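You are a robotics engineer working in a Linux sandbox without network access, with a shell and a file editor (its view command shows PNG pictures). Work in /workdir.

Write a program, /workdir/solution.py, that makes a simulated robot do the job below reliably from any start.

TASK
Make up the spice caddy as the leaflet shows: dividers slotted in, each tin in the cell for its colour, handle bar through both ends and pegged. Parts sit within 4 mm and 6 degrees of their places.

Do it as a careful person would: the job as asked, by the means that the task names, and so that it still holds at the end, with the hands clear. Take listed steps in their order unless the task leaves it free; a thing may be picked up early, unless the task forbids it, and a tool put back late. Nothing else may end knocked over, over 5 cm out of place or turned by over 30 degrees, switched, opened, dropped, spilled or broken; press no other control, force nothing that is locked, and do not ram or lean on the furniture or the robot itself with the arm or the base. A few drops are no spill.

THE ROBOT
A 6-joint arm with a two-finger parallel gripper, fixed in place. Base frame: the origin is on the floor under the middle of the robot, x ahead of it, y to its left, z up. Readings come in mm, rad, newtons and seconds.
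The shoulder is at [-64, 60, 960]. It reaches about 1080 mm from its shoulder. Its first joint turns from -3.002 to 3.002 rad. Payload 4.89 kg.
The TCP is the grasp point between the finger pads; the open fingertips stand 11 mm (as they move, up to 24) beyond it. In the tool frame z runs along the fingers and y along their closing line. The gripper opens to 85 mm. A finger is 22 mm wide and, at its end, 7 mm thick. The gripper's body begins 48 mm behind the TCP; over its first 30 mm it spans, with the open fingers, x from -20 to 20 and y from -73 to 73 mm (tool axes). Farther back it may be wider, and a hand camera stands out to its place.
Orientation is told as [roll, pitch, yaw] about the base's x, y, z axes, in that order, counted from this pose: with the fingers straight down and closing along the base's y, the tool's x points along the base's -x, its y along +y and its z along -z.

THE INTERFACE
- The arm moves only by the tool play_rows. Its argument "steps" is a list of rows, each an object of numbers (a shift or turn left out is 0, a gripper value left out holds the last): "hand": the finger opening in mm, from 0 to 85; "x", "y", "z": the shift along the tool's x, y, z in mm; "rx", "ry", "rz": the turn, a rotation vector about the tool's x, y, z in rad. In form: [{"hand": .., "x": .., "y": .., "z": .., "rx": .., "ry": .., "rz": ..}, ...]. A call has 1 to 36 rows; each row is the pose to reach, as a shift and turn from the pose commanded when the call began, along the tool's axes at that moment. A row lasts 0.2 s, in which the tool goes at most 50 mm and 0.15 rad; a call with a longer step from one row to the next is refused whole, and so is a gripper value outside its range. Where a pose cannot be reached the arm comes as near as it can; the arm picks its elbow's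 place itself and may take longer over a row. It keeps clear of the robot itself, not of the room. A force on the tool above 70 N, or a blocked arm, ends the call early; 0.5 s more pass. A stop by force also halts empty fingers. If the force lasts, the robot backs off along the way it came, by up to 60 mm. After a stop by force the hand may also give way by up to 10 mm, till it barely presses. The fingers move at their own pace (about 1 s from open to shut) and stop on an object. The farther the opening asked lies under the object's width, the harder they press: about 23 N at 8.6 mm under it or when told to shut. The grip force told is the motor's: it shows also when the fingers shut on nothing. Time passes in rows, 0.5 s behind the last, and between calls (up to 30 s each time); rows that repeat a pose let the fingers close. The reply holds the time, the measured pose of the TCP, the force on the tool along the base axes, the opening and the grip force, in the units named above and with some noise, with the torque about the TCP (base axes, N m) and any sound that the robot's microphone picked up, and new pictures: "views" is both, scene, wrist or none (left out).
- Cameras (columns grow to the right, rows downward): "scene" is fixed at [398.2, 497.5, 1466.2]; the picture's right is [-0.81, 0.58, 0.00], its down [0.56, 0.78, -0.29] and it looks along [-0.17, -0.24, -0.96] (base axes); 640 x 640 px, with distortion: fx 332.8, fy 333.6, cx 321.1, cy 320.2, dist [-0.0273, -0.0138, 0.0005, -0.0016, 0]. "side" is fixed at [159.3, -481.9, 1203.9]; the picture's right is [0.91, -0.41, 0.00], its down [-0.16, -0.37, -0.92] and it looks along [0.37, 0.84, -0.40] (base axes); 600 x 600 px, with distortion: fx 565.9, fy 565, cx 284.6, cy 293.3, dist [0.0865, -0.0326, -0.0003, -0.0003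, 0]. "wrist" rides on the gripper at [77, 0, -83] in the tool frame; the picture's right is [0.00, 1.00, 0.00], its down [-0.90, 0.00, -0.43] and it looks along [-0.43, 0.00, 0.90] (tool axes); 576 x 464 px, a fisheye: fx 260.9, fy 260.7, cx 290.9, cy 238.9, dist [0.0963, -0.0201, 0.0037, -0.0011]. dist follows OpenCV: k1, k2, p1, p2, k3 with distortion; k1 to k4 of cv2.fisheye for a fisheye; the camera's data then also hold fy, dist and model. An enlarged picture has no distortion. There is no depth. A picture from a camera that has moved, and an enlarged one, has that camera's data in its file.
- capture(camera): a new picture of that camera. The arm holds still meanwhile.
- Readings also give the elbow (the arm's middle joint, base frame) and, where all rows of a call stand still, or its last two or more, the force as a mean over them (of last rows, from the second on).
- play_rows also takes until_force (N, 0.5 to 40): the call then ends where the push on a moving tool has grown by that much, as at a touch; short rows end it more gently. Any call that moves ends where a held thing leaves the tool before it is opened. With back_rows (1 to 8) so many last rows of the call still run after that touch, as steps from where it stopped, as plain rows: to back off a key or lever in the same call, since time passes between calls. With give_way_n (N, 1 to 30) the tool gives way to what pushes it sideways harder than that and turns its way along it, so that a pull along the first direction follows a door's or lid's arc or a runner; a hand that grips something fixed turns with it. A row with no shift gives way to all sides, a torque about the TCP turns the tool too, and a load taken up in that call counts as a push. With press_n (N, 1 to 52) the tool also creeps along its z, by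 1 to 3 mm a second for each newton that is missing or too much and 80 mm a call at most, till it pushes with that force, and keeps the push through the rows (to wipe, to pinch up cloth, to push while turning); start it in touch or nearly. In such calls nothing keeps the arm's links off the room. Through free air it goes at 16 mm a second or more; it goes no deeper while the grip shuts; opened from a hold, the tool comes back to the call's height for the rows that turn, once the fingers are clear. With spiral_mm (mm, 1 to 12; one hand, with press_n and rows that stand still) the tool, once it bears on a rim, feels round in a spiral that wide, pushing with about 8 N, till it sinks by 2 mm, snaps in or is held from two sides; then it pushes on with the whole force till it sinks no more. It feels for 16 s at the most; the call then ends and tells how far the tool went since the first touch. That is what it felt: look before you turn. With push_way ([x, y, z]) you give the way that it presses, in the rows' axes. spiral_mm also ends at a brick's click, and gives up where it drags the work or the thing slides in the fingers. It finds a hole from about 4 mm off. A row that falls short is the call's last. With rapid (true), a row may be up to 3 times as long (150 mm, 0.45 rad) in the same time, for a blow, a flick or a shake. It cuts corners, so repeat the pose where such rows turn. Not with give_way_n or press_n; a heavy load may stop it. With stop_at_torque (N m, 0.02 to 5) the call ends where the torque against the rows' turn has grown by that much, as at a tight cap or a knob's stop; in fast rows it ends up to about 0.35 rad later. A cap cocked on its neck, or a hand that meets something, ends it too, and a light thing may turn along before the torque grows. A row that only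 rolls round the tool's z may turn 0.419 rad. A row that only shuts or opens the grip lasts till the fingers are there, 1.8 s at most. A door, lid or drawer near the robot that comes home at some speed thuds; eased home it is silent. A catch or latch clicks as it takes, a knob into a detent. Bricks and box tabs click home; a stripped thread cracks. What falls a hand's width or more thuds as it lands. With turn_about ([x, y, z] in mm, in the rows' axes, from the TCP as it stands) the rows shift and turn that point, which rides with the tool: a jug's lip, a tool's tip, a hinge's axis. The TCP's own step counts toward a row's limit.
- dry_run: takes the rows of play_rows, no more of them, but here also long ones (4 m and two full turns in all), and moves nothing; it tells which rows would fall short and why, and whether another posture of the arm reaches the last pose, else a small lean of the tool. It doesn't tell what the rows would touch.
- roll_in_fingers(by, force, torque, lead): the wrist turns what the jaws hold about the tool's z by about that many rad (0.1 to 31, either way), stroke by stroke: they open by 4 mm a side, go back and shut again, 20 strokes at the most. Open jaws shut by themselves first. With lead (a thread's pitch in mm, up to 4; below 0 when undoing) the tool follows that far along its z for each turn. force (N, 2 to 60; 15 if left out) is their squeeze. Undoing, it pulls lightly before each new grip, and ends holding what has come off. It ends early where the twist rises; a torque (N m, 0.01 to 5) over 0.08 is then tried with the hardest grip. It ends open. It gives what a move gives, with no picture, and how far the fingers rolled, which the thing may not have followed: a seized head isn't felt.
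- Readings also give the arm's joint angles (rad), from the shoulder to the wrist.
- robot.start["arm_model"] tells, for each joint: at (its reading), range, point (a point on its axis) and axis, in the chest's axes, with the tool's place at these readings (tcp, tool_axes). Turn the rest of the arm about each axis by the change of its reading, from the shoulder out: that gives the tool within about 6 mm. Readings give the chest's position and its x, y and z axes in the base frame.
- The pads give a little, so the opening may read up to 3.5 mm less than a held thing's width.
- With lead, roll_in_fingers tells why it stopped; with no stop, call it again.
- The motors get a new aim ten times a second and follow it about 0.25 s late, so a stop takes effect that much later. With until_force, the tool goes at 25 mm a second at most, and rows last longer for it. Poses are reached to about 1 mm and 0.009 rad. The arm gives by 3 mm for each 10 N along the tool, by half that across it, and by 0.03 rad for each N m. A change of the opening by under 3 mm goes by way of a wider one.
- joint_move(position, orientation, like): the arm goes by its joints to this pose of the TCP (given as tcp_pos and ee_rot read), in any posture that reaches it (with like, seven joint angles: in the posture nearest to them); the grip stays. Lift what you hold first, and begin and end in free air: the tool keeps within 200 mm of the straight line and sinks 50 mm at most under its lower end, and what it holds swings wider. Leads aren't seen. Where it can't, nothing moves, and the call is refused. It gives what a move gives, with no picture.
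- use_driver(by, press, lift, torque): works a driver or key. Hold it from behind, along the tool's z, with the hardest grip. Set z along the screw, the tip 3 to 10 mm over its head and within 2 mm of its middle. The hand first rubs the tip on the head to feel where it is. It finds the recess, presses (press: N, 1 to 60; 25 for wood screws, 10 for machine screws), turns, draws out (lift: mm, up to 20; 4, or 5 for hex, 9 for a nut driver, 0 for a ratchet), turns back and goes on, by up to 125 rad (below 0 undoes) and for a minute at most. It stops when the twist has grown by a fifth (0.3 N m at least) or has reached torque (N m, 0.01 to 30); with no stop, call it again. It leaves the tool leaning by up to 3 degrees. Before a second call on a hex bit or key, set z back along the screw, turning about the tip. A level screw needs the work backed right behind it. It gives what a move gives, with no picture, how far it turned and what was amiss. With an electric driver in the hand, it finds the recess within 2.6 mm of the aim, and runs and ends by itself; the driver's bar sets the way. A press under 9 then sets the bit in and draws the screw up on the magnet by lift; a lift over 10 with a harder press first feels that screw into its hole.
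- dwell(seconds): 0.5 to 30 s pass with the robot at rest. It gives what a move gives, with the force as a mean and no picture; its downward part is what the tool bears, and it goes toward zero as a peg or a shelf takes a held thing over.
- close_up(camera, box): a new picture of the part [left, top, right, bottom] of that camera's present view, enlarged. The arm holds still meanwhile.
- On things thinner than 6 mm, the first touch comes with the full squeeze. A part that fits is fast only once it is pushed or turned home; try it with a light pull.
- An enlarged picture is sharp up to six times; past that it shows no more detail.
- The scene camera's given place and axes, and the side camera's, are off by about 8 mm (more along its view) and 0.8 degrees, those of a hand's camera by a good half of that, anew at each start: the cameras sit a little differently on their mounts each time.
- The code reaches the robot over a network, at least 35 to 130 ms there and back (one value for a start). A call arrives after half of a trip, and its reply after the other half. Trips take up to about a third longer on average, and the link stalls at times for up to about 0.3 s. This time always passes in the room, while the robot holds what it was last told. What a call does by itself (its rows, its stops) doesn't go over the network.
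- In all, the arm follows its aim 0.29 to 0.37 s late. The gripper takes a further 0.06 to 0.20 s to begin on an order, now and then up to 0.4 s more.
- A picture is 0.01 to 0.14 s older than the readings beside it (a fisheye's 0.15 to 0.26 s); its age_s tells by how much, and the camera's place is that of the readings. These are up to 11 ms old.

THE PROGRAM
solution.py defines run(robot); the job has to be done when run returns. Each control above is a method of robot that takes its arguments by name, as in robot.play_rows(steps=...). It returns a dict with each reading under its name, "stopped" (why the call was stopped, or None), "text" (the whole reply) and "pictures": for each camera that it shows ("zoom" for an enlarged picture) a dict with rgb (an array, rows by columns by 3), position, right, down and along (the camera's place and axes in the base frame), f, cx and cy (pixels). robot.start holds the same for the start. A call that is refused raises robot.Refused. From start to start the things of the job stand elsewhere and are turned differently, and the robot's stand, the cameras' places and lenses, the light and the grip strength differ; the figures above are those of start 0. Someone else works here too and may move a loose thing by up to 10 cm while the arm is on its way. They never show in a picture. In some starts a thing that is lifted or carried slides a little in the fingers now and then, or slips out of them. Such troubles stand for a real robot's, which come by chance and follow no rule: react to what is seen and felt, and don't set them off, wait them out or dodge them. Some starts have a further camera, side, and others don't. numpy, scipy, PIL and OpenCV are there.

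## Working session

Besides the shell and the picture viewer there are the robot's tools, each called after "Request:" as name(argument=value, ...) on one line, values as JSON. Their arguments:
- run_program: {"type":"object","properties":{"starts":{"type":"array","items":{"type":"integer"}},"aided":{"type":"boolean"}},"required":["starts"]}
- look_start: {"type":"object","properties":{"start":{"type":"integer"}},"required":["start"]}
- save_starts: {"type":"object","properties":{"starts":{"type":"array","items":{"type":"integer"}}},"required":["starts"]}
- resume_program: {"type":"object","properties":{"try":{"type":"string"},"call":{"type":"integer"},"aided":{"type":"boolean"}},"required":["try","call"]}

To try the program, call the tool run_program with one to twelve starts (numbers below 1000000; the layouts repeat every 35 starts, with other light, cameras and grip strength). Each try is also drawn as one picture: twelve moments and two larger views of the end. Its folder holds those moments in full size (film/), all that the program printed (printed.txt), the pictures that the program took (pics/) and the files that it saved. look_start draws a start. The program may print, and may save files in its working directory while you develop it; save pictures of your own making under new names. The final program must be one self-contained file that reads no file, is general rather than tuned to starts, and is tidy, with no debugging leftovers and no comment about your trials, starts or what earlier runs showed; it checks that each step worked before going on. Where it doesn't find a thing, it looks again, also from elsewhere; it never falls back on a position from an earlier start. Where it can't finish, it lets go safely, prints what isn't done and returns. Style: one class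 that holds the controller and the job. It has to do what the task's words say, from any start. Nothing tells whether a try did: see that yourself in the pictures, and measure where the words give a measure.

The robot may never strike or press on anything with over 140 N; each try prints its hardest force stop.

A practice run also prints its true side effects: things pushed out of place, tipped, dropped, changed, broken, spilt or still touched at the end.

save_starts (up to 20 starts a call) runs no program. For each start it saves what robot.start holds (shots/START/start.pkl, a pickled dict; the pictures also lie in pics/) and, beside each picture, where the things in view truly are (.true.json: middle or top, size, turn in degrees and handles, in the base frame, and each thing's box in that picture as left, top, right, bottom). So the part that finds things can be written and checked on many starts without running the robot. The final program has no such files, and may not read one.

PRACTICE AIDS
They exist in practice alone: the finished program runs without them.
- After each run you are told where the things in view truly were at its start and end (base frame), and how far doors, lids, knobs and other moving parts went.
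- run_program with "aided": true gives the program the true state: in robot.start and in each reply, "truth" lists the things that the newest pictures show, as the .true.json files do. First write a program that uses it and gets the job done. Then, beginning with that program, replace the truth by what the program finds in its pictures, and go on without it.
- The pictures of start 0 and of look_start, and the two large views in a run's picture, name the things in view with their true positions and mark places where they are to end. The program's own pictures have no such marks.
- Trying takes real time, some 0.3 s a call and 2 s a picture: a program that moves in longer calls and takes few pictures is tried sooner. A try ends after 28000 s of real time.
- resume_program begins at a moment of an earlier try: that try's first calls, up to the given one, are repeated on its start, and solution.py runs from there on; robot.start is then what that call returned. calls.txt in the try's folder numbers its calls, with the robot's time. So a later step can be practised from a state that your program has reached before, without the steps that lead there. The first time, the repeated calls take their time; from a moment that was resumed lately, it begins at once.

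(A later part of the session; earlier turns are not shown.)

Request:
run_program(starts=[115,131,132,134,135,136,137,138])

```text
start 115: the program ran to its end; ended at 924 s after 448 calls; force stops 0; side effects: none; picture: runs/037_start115/film.png
truly, at the start (base frame, mm): short divider middle [430.0, 552.0, 768.0], turned 0.0 degrees; short divider middle [430.0, 598.0, 768.0], turned 0.0 degrees; short divider middle [430.0, 108.0, 768.0], turned 0.0 degrees; short divider middle [430.0, 62.0, 768.0], turned 0.0 degrees; long divider middle [440.0, 330.0, 768.0], turned -90.0 degrees; black spice tin middle [331.0, 703.0, 780.0], turned -175.0 degrees; green spice tin middle [503.0, -77.0, 780.0], turned -103.0 degrees; pink spice tin middle [567.0, 736.0, 780.0], turned -128.0 degrees; white spice tin middle [655.0, -90.0, 761.0], turned 0.0 degrees; blue spice tin middle [431.0, -26.0, 790.0], turned 95.0 degrees; red spice tin middle [638.0, 89.0, 790.0], turned -103.0 degrees; yellow spice tin middle [324.0, 517.0, 780.0], turned 96.0 degrees; purple spice tin middle [345.0, -60.0, 780.0], turned 130.0 degrees; orange spice tin middle [623.0, 624.0, 790.0], turned -95.0 degrees; teal spice tin middle [766.0, 683.0, 762.0], turned 85.0 degrees; handle bar middle [388.0, 330.0, 768.0], turned -90.0 degrees
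truly, at the end (base frame, mm): short divider middle [560.0, 360.0, 786.0], turned 0.0 degrees; short divider middle [560.0, 418.0, 786.0], turned 0.0 degrees; short divider middle [559.0, 302.0, 786.0], turned 0.0 degrees; short divider middle [560.0, 243.0, 786.0], turned 0.0 degrees; long divider middle [559.0, 331.0, 786.0], turned -90.0 degrees; black spice tin middle [590.0, 446.0, 808.0], turned -145.0 degrees; green spice tin middle [591.0, 389.0, 808.0], turned -30.0 degrees; pink spice tin middle [591.0, 331.0, 808.0], turned -122.0 degrees; white spice tin middle [591.0, 272.0, 808.0], turned 51.0 degrees; blue spice tin middle [590.0, 213.0, 808.0], turned -163.0 degrees; red spice tin middle [531.0, 446.0, 808.0], turned -37.0 degrees; yellow spice tin middle [531.0, 387.0, 808.0], turned 96.0 degrees; purple spice tin middle [531.0, 330.0, 808.0], turned 119.0 degrees; orange spice tin middle [532.0, 272.0, 808.0], turned -83.0 degrees; teal spice tin middle [531.0, 214.0, 808.0], turned -157.0 degrees; handle bar middle [560.0, 330.0, 889.0], turned 90.0 degrees
The caddy is made up.
calls 448 real 1083 cpu 127

start 131: the program ran to its end; ended at 1245 s after 570 calls; force stops 0; side effects: none; picture: runs/037_start131/film.png
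truly, at the start (base frame, mm): short divider middle [530.0, 702.0, 768.0], turned 0.0 degrees; short divider middle [530.0, 748.0, 768.0], turned 0.0 degrees; short divider middle [530.0, 258.0, 768.0], turned 0.0 degrees; short divider middle [530.0, 212.0, 768.0], turned 0.0 degrees; long divider middle [540.0, 480.0, 768.0], turned -90.0 degrees; black spice tin middle [571.0, 865.0, 780.0], turned -171.0 degrees; green spice tin middle [461.0, 131.0, 790.0], turned 179.0 degrees; pink spice tin middle [477.0, 803.0, 790.0], turned 156.0 degrees; white spice tin middle [574.0, 65.0, 762.0], turned -180.0 degrees; blue spice tin middle [741.0, 221.0, 790.0], turned 29.0 degrees; red spice tin middle [708.0, 74.0, 780.0], turned 114.0 degrees; yellow spice tin middle [649.0, 708.0, 790.0], turned 102.0 degrees; purple spice tin middle [864.0, 93.0, 762.0], turned -97.0 degrees; orange spice tin middle [417.0, 703.0, 780.0], turned 125.0 degrees; teal spice tin middle [664.0, 829.0, 790.0], turned -90.0 degrees; handle bar middle [488.0, 480.0, 768.0], turned -90.0 degrees
truly, at the end (base frame, mm): short divider middle [659.0, 509.0, 786.0], turned 0.0 degrees; short divider middle [660.0, 567.0, 786.0], turned 180.0 degrees; short divider middle [660.0, 451.0, 786.0], turned 0.0 degrees; short divider middle [660.0, 393.0, 786.0], turned -180.0 degrees; long divider middle [659.0, 480.0, 786.0], turned -90.0 degrees; black spice tin middle [691.0, 598.0, 808.0], turned -153.0 degrees; green spice tin middle [690.0, 538.0, 808.0], turned -133.0 degrees; pink spice tin middle [690.0, 481.0, 808.0], turned 156.0 degrees; white spice tin middle [690.0, 423.0, 808.0], turned -82.0 degrees; blue spice tin middle [690.0, 363.0, 808.0], turned 101.0 degrees; red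 spice tin middle [628.0, 596.0, 808.0], turned 129.0 degrees; yellow spice tin middle [630.0, 539.0, 808.0], turned -5.0 degrees; purple spice tin middle [630.0, 482.0, 808.0], turned -136.0 degrees; orange spice tin middle [631.0, 420.0, 808.0], turned 119.0 degrees; teal spice tin middle [629.0, 363.0, 808.0], turned -53.0 degrees; handle bar middle [661.0, 480.0, 889.0], turned 90.0 degrees
white tin: it slipped out of the fingers
white tin: it slipped out of the fingers
white tin: it slipped out of the fingers
teal tin: it slipped out of the fingers
The caddy is made up.
calls 570 real 1356 cpu 199

start 132: the program ran to its end; ended at 844 s after 417 calls; force stops 0; side effects: none; picture: runs/037_start132/film.png
truly, at the start (base frame, mm): short divider middle [480.0, 602.0, 768.0], turned 0.0 degrees; short divider middle [480.0, 648.0, 768.0], turned 0.0 degrees; short divider middle [480.0, 158.0, 768.0], turned 0.0 degrees; short divider middle [480.0, 112.0, 768.0], turned 0.0 degrees; long divider middle [490.0, 380.0, 768.0], turned -90.0 degrees; black spice tin middle [552.0, 768.0, 780.0], turned -71.0 degrees; green spice tin middle [580.0, -12.0, 780.0], turned 19.0 degrees; pink spice tin middle [709.0, 633.0, 790.0], turned -168.0 degrees; white spice tin middle [600.0, 91.0, 790.0], turned 162.0 degrees; blue spice tin middle [769.0, 109.0, 780.0], turned -159.0 degrees; red spice tin middle [709.0, -15.0, 780.0], turned 80.0 degrees; yellow spice tin middle [350.0, 699.0, 761.0], turned 92.0 degrees; purple spice tin middle [697.0, 84.0, 790.0], turned -85.0 degrees; orange spice tin middle [784.0, 655.0, 780.0], turned 94.0 degrees; teal spice tin middle [712.0, 710.0, 790.0], turned 81.0 degrees; handle bar middle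 [380.0, 391.0, 748.0], turned 93.0 degrees
truly, at the end (base frame, mm): short divider middle [610.0, 293.0, 786.0], turned 0.0 degrees; short divider middle [609.0, 467.0, 786.0], turned 0.0 degrees; short divider middle [610.0, 351.0, 786.0], turned 0.0 degrees; short divider middle [610.0, 409.0, 786.0], turned 0.0 degrees; long divider middle [610.0, 380.0, 786.0], turned -90.0 degrees; black spice tin middle [641.0, 495.0, 808.0], turned -41.0 degrees; green spice tin middle [640.0, 438.0, 808.0], turned 84.0 degrees; pink spice tin middle [641.0, 380.0, 808.0], turned -150.0 degrees; white spice tin middle [640.0, 322.0, 808.0], turned -144.0 degrees; blue spice tin middle [640.0, 264.0, 808.0], turned -81.0 degrees; red spice tin middle [580.0, 496.0, 808.0], turned 152.0 degrees; yellow spice tin middle [581.0, 438.0, 808.0], turned -53.0 degrees; purple spice tin middle [581.0, 380.0, 808.0], turned -31.0 degrees; orange spice tin middle [581.0, 322.0, 808.0], turned 85.0 degrees; teal spice tin middle [581.0, 264.0, 808.0], turned -21.0 degrees; handle bar middle [610.0, 380.0, 889.0], turned -90.0 degrees
orange tin: it is no longer where it was
The caddy is made up.
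calls 417 real 1001 cpu 136

start 134: the program ran to its end; ended at 899 s after 438 calls; force stops 0; side effects: none; picture: runs/037_start134/film.png
truly, at the start (base frame, mm): short divider middle [480.0, 552.0, 768.0], turned 0.0 degrees; short divider middle [480.0, 598.0, 768.0], turned 0.0 degrees; short divider middle [480.0, 108.0, 768.0], turned 0.0 degrees; short divider middle [480.0, 62.0, 768.0], turned 0.0 degrees; long divider middle [490.0, 330.0, 768.0], turned -90.0 degrees; black spice tin middle [357.0, 432.0, 780.0], turned -98.0 degrees; green spice tin middle [588.0, 33.0, 790.0], turned 128.0 degrees; pink spice tin middle [791.0, 591.0, 780.0], turned 55.0 degrees; white spice tin middle [705.0, 130.0, 790.0], turned -104.0 degrees; blue spice tin middle [715.0, -105.0, 761.0], turned 2.0 degrees; red spice tin middle [770.0, 38.0, 780.0], turned 105.0 degrees; yellow spice tin middle [366.0, 594.0, 780.0], turned -9.0 degrees; purple spice tin middle [503.0, -22.0, 790.0], turned 154.0 degrees; orange spice tin middle [505.0, 720.0, 780.0], turned -169.0 degrees; teal spice tin middle [722.0, 492.0, 790.0], turned -19.0 degrees; handle bar middle [438.0, 330.0, 768.0], turned -90.0 degrees
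truly, at the end (base frame, mm): short divider middle [610.0, 243.0, 786.0], turned 0.0 degrees; short divider middle [609.0, 418.0, 786.0], turned 0.0 degrees; short divider middle [610.0, 302.0, 786.0], turned 0.0 degrees; short divider middle [610.0, 359.0, 786.0], turned 0.0 degrees; long divider middle [610.0, 331.0, 786.0], turned -90.0 degrees; black spice tin middle [639.0, 447.0, 808.0], turned -51.0 degrees; green spice tin middle [640.0, 389.0, 808.0], turned 160.0 degrees; pink spice tin middle [640.0, 331.0, 808.0], turned 79.0 degrees; white spice tin middle [640.0, 272.0, 808.0], turned -53.0 degrees; blue spice tin middle [640.0, 214.0, 808.0], turned 24.0 degrees; red spice tin middle [579.0, 448.0, 808.0], turned 170.0 degrees; yellow spice tin middle [580.0, 390.0, 808.0], turned -14.0 degrees; purple spice tin middle [580.0, 331.0, 808.0], turned -141.0 degrees; orange spice tin middle [581.0, 272.0, 808.0], turned 97.0 degrees; teal spice tin middle [581.0, 214.0, 808.0], turned -108.0 degrees; handle bar middle [610.0, 332.0, 889.0], turned 90.0 degrees
green tin: it slipped out of the fingers
The caddy is made up.
calls 438 real 1087 cpu 132

start 135: the program ran to its end; ended at 949 s after 454 calls; force stops 0; side effects: none; picture: runs/037_start135/film.png
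truly, at the start (base frame, mm): short divider middle [630.0, 152.0, 768.0], turned 0.0 degrees; short divider middle [630.0, 198.0, 768.0], turned 0.0 degrees; short divider middle [630.0, -292.0, 768.0], turned 0.0 degrees; short divider middle [630.0, -338.0, 768.0], turned 0.0 degrees; long divider middle [640.0, -70.0, 768.0], turned -90.0 degrees; black spice tin middle [750.0, 227.0, 790.0], turned 168.0 degrees; green spice tin middle [537.0, -431.0, 780.0], turned 158.0 degrees; pink spice tin middle [756.0, 343.0, 780.0], turned 148.0 degrees; white spice tin middle [526.0, -344.0, 780.0], turned -166.0 degrees; blue spice tin middle [870.0, -32.0, 790.0], turned 174.0 degrees; red spice tin middle [794.0, -329.0, 790.0], turned -171.0 degrees; yellow spice tin middle [932.0, 263.0, 780.0], turned 59.0 degrees; purple spice tin middle [652.0, -504.0, 761.0], turned -177.0 degrees; orange spice tin middle [861.0, 265.0, 790.0], turned -15.0 degrees; teal spice tin middle [587.0, 356.0, 761.0], turned 180.0 degrees; handle bar middle [588.0, -70.0, 768.0], turned -90.0 degrees
truly, at the end (base frame, mm): short divider middle [760.0, -157.0, 786.0], turned 0.0 degrees; short divider middle [760.0, 17.0, 786.0], turned 0.0 degrees; short divider middle [760.0, -98.0, 786.0], turned 0.0 degrees; short divider middle [760.0, -40.0, 786.0], turned 0.0 degrees; long divider middle [760.0, -69.0, 786.0], turned -90.0 degrees; black spice tin middle [791.0, 47.0, 808.0], turned 88.0 degrees; green spice tin middle [791.0, -11.0, 808.0], turned 164.0 degrees; pink spice tin middle [791.0, -69.0, 808.0], turned 82.0 degrees; white spice tin middle [791.0, -128.0, 808.0], turned -166.0 degrees; blue spice tin middle [790.0, -186.0, 808.0], turned 96.0 degrees;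 red spice tin middle [731.0, 46.0, 808.0], turned -76.0 degrees; yellow spice tin middle [730.0, -12.0, 808.0], turned 104.0 degrees; purple spice tin middle [731.0, -70.0, 808.0], turned -95.0 degrees; orange spice tin middle [731.0, -128.0, 808.0], turned -75.0 degrees; teal spice tin middle [730.0, -186.0, 808.0], turned -79.0 degrees; handle bar middle [759.0, -71.0, 889.0], turned 90.0 degrees
teal tin: it slipped out of the fingers
handle bar: it slipped out of the fingers
The caddy is made up.
calls 454 real 1097 cpu 143

start 136: the program ran to its end; ended at 995 s after 478 calls; force stops 0; side effects: none; picture: runs/037_start136/film.png
truly, at the start (base frame, mm): short divider middle [480.0, 602.0, 768.0], turned 0.0 degrees; short divider middle [480.0, 648.0, 768.0], turned 0.0 degrees; short divider middle [480.0, 158.0, 768.0], turned 0.0 degrees; short divider middle [480.0, 112.0, 768.0], turned 0.0 degrees; long divider middle [490.0, 380.0, 768.0], turned -90.0 degrees; black spice tin middle [668.0, 762.0, 780.0], turned -47.0 degrees; green spice tin middle [365.0, 218.0, 780.0], turned -60.0 degrees; pink spice tin middle [383.0, 531.0, 780.0], turned 142.0 degrees; white spice tin middle [609.0, -32.0, 780.0], turned -29.0 degrees; blue spice tin middle [725.0, -40.0, 762.0], turned -178.0 degrees; red spice tin middle [536.0, 45.0, 790.0], turned -101.0 degrees; yellow spice tin middle [631.0, 584.0, 790.0], turned 77.0 degrees; purple spice tin middle [814.0, 87.0, 761.0], turned 92.0 degrees; orange spice tin middle [485.0, 805.0, 761.0], turned -180.0 degrees; teal spice tin middle [784.0, 639.0, 780.0], turned -41.0 degrees; handle bar middle [438.0, 380.0, 768.0], turned -90.0 degrees
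truly, at the end (base frame, mm): short divider middle [610.0, 466.0, 786.0], turned 0.0 degrees; short divider middle [610.0, 292.0, 786.0], turned 0.0 degrees; short divider middle [610.0, 350.0, 786.0], turned 0.0 degrees; short divider middle [610.0, 408.0, 786.0], turned 0.0 degrees; long divider middle [610.0, 380.0, 786.0], turned -90.0 degrees; black spice tin middle [640.0, 496.0, 808.0], turned -10.0 degrees; green spice tin middle [641.0, 437.0, 808.0], turned -25.0 degrees; pink spice tin middle [641.0, 380.0, 808.0], turned 142.0 degrees; white spice tin middle [640.0, 321.0, 808.0], turned 37.0 degrees; blue spice tin middle [641.0, 262.0, 808.0], turned 158.0 degrees; red spice tin middle [581.0, 495.0, 808.0], turned -29.0 degrees; yellow spice tin middle [582.0, 437.0, 808.0], turned 17.0 degrees; purple spice tin middle [581.0, 380.0, 808.0], turned 109.0 degrees; orange spice tin middle [581.0, 321.0, 808.0], turned 53.0 degrees; teal spice tin middle [581.0, 262.0, 808.0], turned -140.0 degrees; handle bar middle [611.0, 382.0, 889.0], turned 90.0 degrees
orange tin: it slipped out of the fingers
The caddy is made up.
calls 478 real 1162 cpu 137

start 137: the program ran to its end; ended at 660 s after 294 calls; force stops 0; side effects: none; picture: runs/037_start137/film.png
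truly, at the start (base frame, mm): short divider middle [480.0, 602.0, 768.0], turned 0.0 degrees; short divider middle [480.0, 648.0, 768.0], turned 0.0 degrees; short divider middle [480.0, 158.0, 768.0], turned 0.0 degrees; short divider middle [480.0, 112.0, 768.0], turned 0.0 degrees; long divider middle [490.0, 380.0, 768.0], turned -90.0 degrees; black spice tin middle [367.0, 732.0, 780.0], turned -154.0 degrees; green spice tin middle [538.0, 40.0, 790.0], turned 147.0 degrees; pink spice tin middle [721.0, 715.0, 790.0], turned 161.0 degrees; white spice tin middle [711.0, 177.0, 790.0], turned 9.0 degrees; blue spice tin middle [436.0, -39.0, 780.0], turned 108.0 degrees; red spice tin middle [773.0, -46.0, 761.0], turned 28.0 degrees; yellow spice tin middle [713.0, 620.0, 790.0], turned -37.0 degrees; purple spice tin middle [765.0, 97.0, 780.0], turned -4.0 degrees; orange spice tin middle [462.0, 764.0, 780.0], turned -135.0 degrees; teal spice tin middle [610.0, 783.0, 780.0], turned -154.0 degrees; handle bar middle [438.0, 380.0, 768.0], turned -90.0 degrees
truly, at the end (base frame, mm): short divider middle [613.0, 301.0, 786.0], turned 0.0 degrees; short divider middle [610.0, 476.0, 803.0], turned 0.0 degrees; short divider middle [613.0, 361.0, 786.0], turned 0.0 degrees; short divider middle [613.0, 417.0, 786.0], turned 0.0 degrees; long divider middle [613.0, 389.0, 817.0], turned -90.0 degrees; black spice tin middle [367.0, 732.0, 780.0], turned -154.0 degrees; green spice tin middle [538.0, 40.0, 790.0], turned 147.0 degrees; pink spice tin middle [721.0, 715.0, 790.0], turned 161.0 degrees; white spice tin middle [711.0, 177.0, 790.0], turned 9.0 degrees; blue spice tin middle [436.0, -39.0, 780.0], turned 108.0 degrees; red spice tin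 middle [773.0, -46.0, 761.0], turned 28.0 degrees; yellow spice tin middle [713.0, 620.0, 790.0], turned -37.0 degrees; purple spice tin middle [765.0, 97.0, 780.0], turned -4.0 degrees; orange spice tin middle [462.0, 764.0, 780.0], turned -135.0 degrees; teal spice tin middle [610.0, 783.0, 780.0], turned -154.0 degrees; handle bar middle [438.0, 380.0, 768.0], turned -90.0 degrees
long divider: it is jammed
long divider: it is jammed
long divider: the fingers did not close on it as planned
long divider: no way to take it was found
Stopped: the step with the long divider could not be finished
Not in place: long divider, black tin, green tin, pink tin, white tin, blue tin, red tin, yellow tin, purple tin, orange tin, teal tin, handle bar, right peg, left peg
calls 294 real 879 cpu 156

start 138: the program ran to its end; ended at 857 s after 424 calls; force stops 0; side effects: none; picture: runs/037_start138/film.png
truly, at the start (base frame, mm): short divider middle [580.0, 602.0, 768.0], turned 0.0 degrees; short divider middle [580.0, 648.0, 768.0], turned 0.0 degrees; short divider middle [580.0, 158.0, 768.0], turned 0.0 degrees; short divider middle [580.0, 112.0, 768.0], turned 0.0 degrees; long divider middle [590.0, 380.0, 768.0], turned -90.0 degrees; black spice tin middle [879.0, 646.0, 780.0], turned -164.0 degrees; green spice tin middle [467.0, 166.0, 780.0], turned 1.0 degrees; pink spice tin middle [725.0, 615.0, 790.0], turned -10.0 degrees; white spice tin middle [482.0, 15.0, 780.0], turned 163.0 degrees; blue spice tin middle [817.0, 135.0, 790.0], turned -148.0 degrees; red spice tin middle [577.0, -42.0, 762.0], turned -174.0 degrees; yellow spice tin middle [485.0, 749.0, 780.0], turned -65.0 degrees; purple spice tin middle [808.0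, -13.0, 780.0], turned 117.0 degrees; orange spice tin middle [570.0, 784.0, 780.0], turned -153.0 degrees; teal spice tin middle [795.0, 687.0, 790.0], turned 170.0 degrees; handle bar middle [538.0, 380.0, 768.0], turned -90.0 degrees
truly, at the end (base frame, mm): short divider middle [709.0, 410.0, 786.0], turned 0.0 degrees; short divider middle [709.0, 467.0, 786.0], turned 0.0 degrees; short divider middle [710.0, 351.0, 786.0], turned 0.0 degrees; short divider middle [710.0, 293.0, 786.0], turned -180.0 degrees; long divider middle [710.0, 380.0, 786.0], turned -90.0 degrees; black spice tin middle [740.0, 496.0, 808.0], turned -146.0 degrees; green spice tin middle [741.0, 439.0, 808.0], turned 43.0 degrees; pink spice tin middle [740.0, 381.0, 808.0], turned 2.0 degrees; white spice tin middle [741.0, 323.0, 808.0], turned -130.0 degrees; blue spice tin middle [741.0, 264.0, 808.0], turned -69.0 degrees; red spice tin middle [680.0, 497.0, 808.0], turned 47.0 degrees; yellow spice tin middle [680.0, 439.0, 808.0], turned -71.0 degrees; purple spice tin middle [681.0, 379.0, 808.0], turned 176.0 degrees; orange spice tin middle [681.0, 322.0, 808.0], turned -159.0 degrees; teal spice tin middle [679.0, 263.0, 808.0], turned 68.0 degrees; handle bar middle [710.0, 382.0, 889.0], turned 90.0 degrees
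The caddy is made up.
calls 424 real 982 cpu 116
```

```bash
cd /workdir; ls; ls src w; wc -l src/*; cat w/n.sh; ls -d */ | head -20
```

```text
pics
runs
shots
solution.py
src
src_v1
start0
w
src:
a_geom.py
b_view.py
c_edge.py
d_parts.py
m_arm.py
n_track.py
p_plan.py
q_job.py

w:
M.pkl
a.png
ba.py
ba2.py
ba3.py
base0.py
calib.pkl
collect.py
dev.py
e.py
e1.py
e2.py
e3.py
e4.py
e5.py
e6.py
e7.py
ed.py
lay.png
lay.py
ld.py
lf0.tmp
lf1.tmp
lf10.tmp
lf11.tmp
lf12.tmp
lf13.tmp
lf14.tmp
lf15.tmp
lf16.tmp
lf17.tmp
lf18.tmp
lf19.tmp
lf2.tmp
lf20.tmp
lf21.tmp
lf22.tmp
lf23.tmp
lf24.tmp
lf25.tmp
lf26.tmp
lf27.tmp
lf28.tmp
lf29.tmp
lf3.tmp
lf30.tmp
lf31.tmp
lf32.tmp
lf33.tmp
lf34.tmp
lf4.tmp
lf5.tmp
lf6.tmp
lf7.tmp
lf8.tmp
lf9.tmp
lib.py
m.png
m1.jpg
m1.py
m2.jpg
m2.py
m3.jpg
m3.py
m4.py
m5.py
mk.sh
mont.py
n.sh
o.png
o0
o1
old_mat_guesses.py
rect.py
resume.py
retry.py
show.py
sm.py
t1.py
t10.py
t11.py
t12.py
t13.py
t14.py
t15.py
t16.py
t17.py
t18.py
t19.py
t2.py
t20.py
t21.py
t22.py
t23.py
t24.py
t25.py
t26.py
t27.py
t28.py
t3.py
t30.py
t31.py
t32.py
t33.py
t4.py
t40.py
t41.py
t42.py
t43.py
t44.py
t45.out
t45.py
t46.py
t47.py
t48.py
t49.py
t5.py
t50.py
t51.py
t52.py
t6.py
t7.py
t8.py
t9.py
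truth.py
vis0.py
x1.py
x2.npy
x2.py
x2b.npy
x3.py
x4.py
x5.py
   307 src/a_geom.py
    71 src/b_view.py
   202 src/c_edge.py
   423 src/d_parts.py
   253 src/m_arm.py
   164 src/n_track.py
   185 src/p_plan.py
   291 src/q_job.py
  1896 total
#!/bin/bash
tr -s ' ' < /workdir/runs/$1/notes.txt | sed -e 's/\[ /[/g' -e 's/ \]/]/g' -e 's/\. / /g' -e 's/\.\]/]/g' -e 's/-0\([] ]\)/0\1/g' -e 's/stopped in row [0-9]*: the force.*/F/' | cut -c1-140
pics/
runs/
shots/
src/
src_v1/
start0/
w/
```

```bash
cd /workdir; cat src/q_job.py
```

```text
    # ------------------------------------------------------------ handling parts

    def let_go(self, opening):
        """Opens the fingers and draws the hand back along itself."""
        if self.held:
            self.held.pose, self.held = self.tool @ self.in_hand, None
        self.grip(opening)
        path = list(itertools.takewhile(lambda tool: self.solve(tool) is not None,
                                        line(self.tool, self.tool @ pose(-HOVER * Z), 12)))
        self.play(path + path[-1:] * 2)

    def grasp(self, part, pick):
        """Takes hold of a part after a last look at it; tells False if that look calls for a new plan."""
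        def miss(why):
            self.misses.append(tool)
            self.let_go(pick.opening)
            return self.lose(part, why)

        self.travel(pick.tool @ pose(-HOVER * Z), pick.opening)
        planned = part.pose
        found_again = part.last is not None and np.linalg.norm(part.last - planned[:3, 3]) < 5
        if not self.measure(part, [self.close_up(part)], LEVEL) and not found_again:
            raise self.lose(part, 'it is no longer where it was')
        tool = part.pose @ inverse(planned) @ pick.tool
        if gap(tool, pick.tool)[0] > 3 or gap(tool, pick.tool)[1] > 0.04:
            return False
        part.last = None
        arrived = self.feel([tool @ pose(-40 * Z), tool], 4)
        if gap(self.tool, tool)[0] > (4 if arrived else 2):
            raise miss('the fingers met something on their way to it')
        self.grip(pick.width - 12)
        note('grasp', part.name, six(inverse(tool) @ self.tool), self.opening, self.force)
        if not -min(4.5, pick.width / 2) < self.opening - pick.width < 2.5:
            if 'divider' in part.kind:      # one that lay aslant rears up between the pads, and is left on its edge
                self.grip(0)
            raise miss('the fingers did not close on it as planned')
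        self.held, self.bite, self.sag = part, self.opening, -self.tool[2, :3]
        self.in_hand = pose((inverse(self.tool) @ tool)[:3, 3] * [1, 0, 1]) @ inverse(pick.way.tool)
        return True

    def guide(self, route, force, beyond=0.0):
        """Feels the held part along a route, and on by `beyond`; tells by how much it stopped short of the end."""
        direction = unit(route[-1][:3, 3] - route[-2][:3, 3])
        tools = [place @ inverse(self.in_hand) for place in (*route[:-1], shifted(route[-1], beyond * direction))]
        short = np.inf
        for _ in range(3):
            arrived = self.feel(tools, force)
            note('guide', six(inverse(route[-1]) @ self.tool @ self.in_hand), self.force, arrived)
            before, short = short, (tools[-1] - self.tool)[:3, 3] @ direction - beyond
            if arrived or short < 1.5 or short > before - 1.5:
                break
            tools = [tool for tool in tools if (tool - self.tool)[:3, 3] @ direction > -1]
        return short

    def feel_for_hole(self):
        """Rubs the held peg round on the rim that it bears on until it sinks in; tells how far it sank."""
        before = self.tool
        self.play([self.commanded] * 2, press_n=6, spiral_mm=4, push_way=(-before[2, :3]).tolist())
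        note('spiral', (self.tool - before)[:3, 3])
        return (before - self.tool)[2, 3]

    def back_out(self, route):
        """Takes the held part back to the beginning of the route on which it was held up."""
        direction, place = unit(route[-1][:3, 3] - route[-2][:3, 3]), self.tool @ self.in_hand
        behind = route[:1] + [step for step in route[1:] if (place - step)[:3, 3] @ direction > 1]
        self.feel([step @ inverse(self.in_hand) for step in behind[::-1]], 15)

    def put(self, part, target):
        """Brings the held part to a goal, lets it go and sees how it rests; tells False if its seat won't take it."""
        def route(offset):
            view, change = self.check_hold(), pose()
            if not target.rank:
                self.track_caddy([self.picture()])
                if part.kind == 'peg':
                    self.measure(self.bar, [view], (2, 2, 0.2, 0, 0, 0.002))
                change = self.seat_of(part) @ inverse(planned)
            return [change @ shifted(place, target.rest[:3, :3] @ offset * (place is not target.route[-1]))
                    for place in target.route]

        planned = None if target.rank else self.seat_of(part)
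        force, beyond = 12 if 'divider' in part.kind and not target.rank else 6, 3 * (part.kind != 'bar' or target.rank > 0)
        self.travel(target.route[0] @ inverse(self.in_hand))
        for offset in target.offsets:
            way = route(offset)
            if self.caddy_lost and not target.rank:
                return False
            self.guide(way[:2], 4)
            way = route(offset)
            short = self.guide(way[1:], force, beyond)
            if part.kind == 'peg' and short > target.near:
                short -= self.feel_for_hole()
            if short < target.near or (target.rank and offset is target.offsets[-1]):
                self.let_go(self.bite + target.slack)
                self.inspect(part, way[-1] @ inverse(target.route[-1]) @ target.rest, short < 2)
                return True
            self.back_out(way)
        return False

    def inspect(self, part, expected, felt_right):
        """Finds out how a part has come to rest: by one look where all went well, else by three."""
        released, part.pose = part.pose, expected
        views = [self.close_up(part)]
        if felt_right and gap(released, expected)[0] < 3 and self.measure(part, views, (2, 2, 0.5, 0.01, 0.01, 0.02)):
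            if gap(part.pose, expected)[0] < 2 and gap(part.pose, expected)[1] < 0.04:
                return
        for _ in range(2):
            views.append(self.look(expected[:3, 3], max(abs(part.shape.skin).max() + 20, 90), views))
        self.track_caddy(views[1:])
        part.pose = expected
        if not self.measure(part, views, FREELY, released):
            raise self.lose(part, 'it is not where it was put')

    def carry_out(self, part, plan):
        """Picks a part up and brings it to the plan's goal or, failing that, back to where it was."""
        note('plan', part.name, round(plan.cost, 1), 'hold', six(plan.pick.way.tool @ pose(rotation=TOOL_DOWN)), plan.pick.opening, 'to', plan.goal.rank, plan.goal.rest[:3, 3])
        if not self.grasp(part, plan.pick):
            return
        origin = self.tool @ self.in_hand
        self.play(line(self.tool, shifted(self.tool, 40 * Z), 8))
        if self.force[2] < -8:
            self.feel([origin @ inverse(self.in_hand)], 15)
            self.let_go(plan.pick.opening)
            raise Impasse('it is jammed')
        try:
            if not self.put(part, plan.goal):
                raise Trouble('it did not go in')
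        finally:
            if self.held:
                self.put(part, goal(from_above(origin, (65, 42, 0)), 7, [2.5 * Y, 5 * Y], 1))

    def draw_through(self, bar):
        """Takes the threaded bar near its leading end and draws it through the second hole to its seat."""
        seat = self.seat_of(bar)
        if seat[:3, 0] @ bar.pose[:3, 0] < 0:
            seat = seat @ pose(rotation=turn(Z, np.pi))
        behind = (inverse(seat) @ bar.pose)[0, 3]
        route = [seat @ pose(behind * X), seat]
        solids, options = self.obstacles(bar), []
        for x, tilt, angle in itertools.product((120, 90, 60), (0, -0.3, 0.3), around(2)):
            way = hold((120 - x) / 15 + 5 * abs(tilt), (-np.sign(behind) * np.cos(angle) * x, 0, 0), 5.5, 16, tilt)
            tools = [place @ pose(rotation=turn(Z, angle)) @ way.tool for place in (bar.pose, seat)]
            stages = [(tool @ pose(-back * Z), 30) for tool in tools for back in (0, HOVER)]
            options.append(Record(cost=way.cost + self.effort(stages, solids, AWKWARD), tool=tools[0], opening=30,
                                  width=16, angle=angle, way=way))
        pick = min(options, key=lambda option: option.cost)
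        note('draw', behind, pick.cost)
        if np.isinf(pick.cost):
            raise Impasse('it cannot be reached')
        if self.grasp(bar, pick):
            short = self.guide([place @ pose(rotation=turn(Z, pick.angle)) for place in route], 8)
            self.let_go(30)
            self.inspect(bar, bar.pose, short < 2)

    def make_room(self, part):
        """A loose neighbour that keeps the hand from a part, with a plan to move it aside."""
        others = [other for other in filter(self.loose, self.parts) if other is not part]
        for other in sorted(others, key=lambda other: clearance(apply(part.pose, part.shape.skin), part_solids(other), 300))[:3]:
            with supposing(other, None):
                plan = self.plan(part, self.ways_in(part) + self.stopovers(part))
            aside = [Record(**{**vars(stop), 'cost': 0}) for stop in self.stopovers(other)
                     if gap(stop.rest, part.pose)[0] > 130 and gap(stop.rest, other.pose)[0] > 30] if plan else []
            plan = self.plan(other, aside)
            if plan:
                return other, plan
        return part, None

    def drag_clear(self, part):
        """Sets the shut fingers on a lying part that cannot be grasped, and draws it toward open ground."""
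        drag = (part.kind == 'bar' or abs(part.pose[2, 2]) < 0.8) and self.plan_drag(part)
        if not drag:
            raise Impasse('no way to take it was found')
        note('drag', part.name, drag.shift, drag.tool[:3, 2])
        self.travel(drag.tool @ pose(-HOVER * Z), 0)
        planned = part.pose
        if self.measure(part, [self.close_up(part)], LEVEL):
            tool = shifted(drag.tool, (part.pose - planned)[:3, 3])
            if not self.feel([shifted(tool, 3 * Z), shifted(tool, -4 * Z)], 3) and gap(self.tool, tool)[0] < 6:
                self.play(line(self.commanded, shifted(self.commanded, drag.shift), 4),
                          press_n=3, push_way=(-tool[2, :3]).tolist(), give_way_n=6)
                note('dragged', (self.tool - tool)[:3, 3], self.force)
            self.play([shifted(self.commanded, 4 * Z)])
            self.let_go(0)
        raise self.lose(part, 'it had to be drawn clear')

    # ------------------------------------------------------------ the job

    @property
    def bar(self):
        return next(part for part in self.parts if part.kind == 'bar')

    def loose(self, part):
        return part.pose is not None and not part.done

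    def seated(self, part, grace=0.0):
        error = inverse(self.seat_of(part)) @ part.pose
        if np.linalg.norm(error[:3, 3]) < 30: note('seated?', part.name, error[:3, 3], error[:2, 2] * 57)
        leeway = {'bar': 1.8, 'peg': 3.2}.get(part.kind, 2.6) + grace
        return np.linalg.norm(error[:2, 3]) < leeway and -4 < error[2, 3] < 2.5 and error[2, 2] > np.cos(0.08)

    def threaded(self, bar):
        """Whether the bar passes through one of the caddy's holes."""
        holes = apply(inverse(bar.pose) @ self.caddy, [(0, side * (END_IN + END_OUT) / 2, HOLE_Z) for side in (1, -1)])
        return (abs(holes) < BAR / 2).all(1).any()

    def advance(self, part):
        """Takes a part one move nearer to its seat."""
        if part.kind == 'bar':
            if self.threaded(part):
                return self.draw_through(part)
            self.find_holes(part)
        plan = self.plan_for(part)
        if not plan:
            part, plan = self.make_room(part)
        if not plan:
            return self.drag_clear(part)
        try:
            self.carry_out(part, plan)
        except Blocked:
            self.misses.append(plan.pick.tool)
            raise

    def fit_in(self, part):
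        """Works on a part until it is seen in its seat, or nothing more can be done."""
        for _ in range(14):
            try:
                if self.caddy_lost:
                    self.search_caddy()
                if part.pose is None:
                    self.search(part)
                if not self.seated(part):
                    self.advance(part)
                part.done = self.seated(part)
                if part.done:
                    return
            except Trouble as trouble:
                note('TROUBLE', part.name, trouble)
                print(f'{part.name}: {trouble}')
                if self.held:
                    raise
                if isinstance(trouble, Impasse):
                    return

    def check_work(self, parts):
        """Looks at the caddy from all sides to see whether parts have stayed in their seats."""
        views = [view for side in (1, -1) for view in self.look_round(apply(self.caddy, 90 * side * Y)[:2])]
        self.review(views, [part for part in parts if part.done])
        for part in parts:
            part.done = part.done and self.seated(part, 0.6)

    def make_up(self):
        """Does the leaflet's steps in turn. What is stuck or disturbed gets another turn before the next step."""
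        self.get_bearings()
        for part in self.parts:
            if part.pose is None:
                with suppress(Impasse):
                    self.search(part)
        due = []
        for kind, step in itertools.groupby(self.parts, key=lambda part: part.kind):
            due += step
            for _ in range(3):
                for part in due:
                    if not part.done:
                        self.fit_in(part)
                self.check_work([part for part in due if part.kind == kind or 'divider' not in part.kind])
                if all(part.done for part in due):
                    break
            else:
                raise Impasse(f'the step with the {kind} could not be finished')

    def stand_back(self):
        """Sets down whatever is still held, and takes the hand away."""
        if self.held:
            self.feel([shifted(self.tool, -self.tool[2, 3] * Z)], 4)
            self.let_go(self.bite + 8)
        joints = self.raised(self.tool, 330)
        if joints is not None:
            self.travel(self.tool_at(joints))

    def work_through(self):
        for task in (self.make_up, self.stand_back):
            try:
                task()
            except (Trouble, self.robot.Refused) as trouble:
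                note('STOPPED', trouble)
                print(f'Stopped: {trouble}')
        missing = [part.name for part in self.parts if not part.done]
        print(f"Not in place: {', '.join(missing)}" if missing else 'The caddy is made up.')


def run(robot):
    CaddyMaker(robot).work_through()
```

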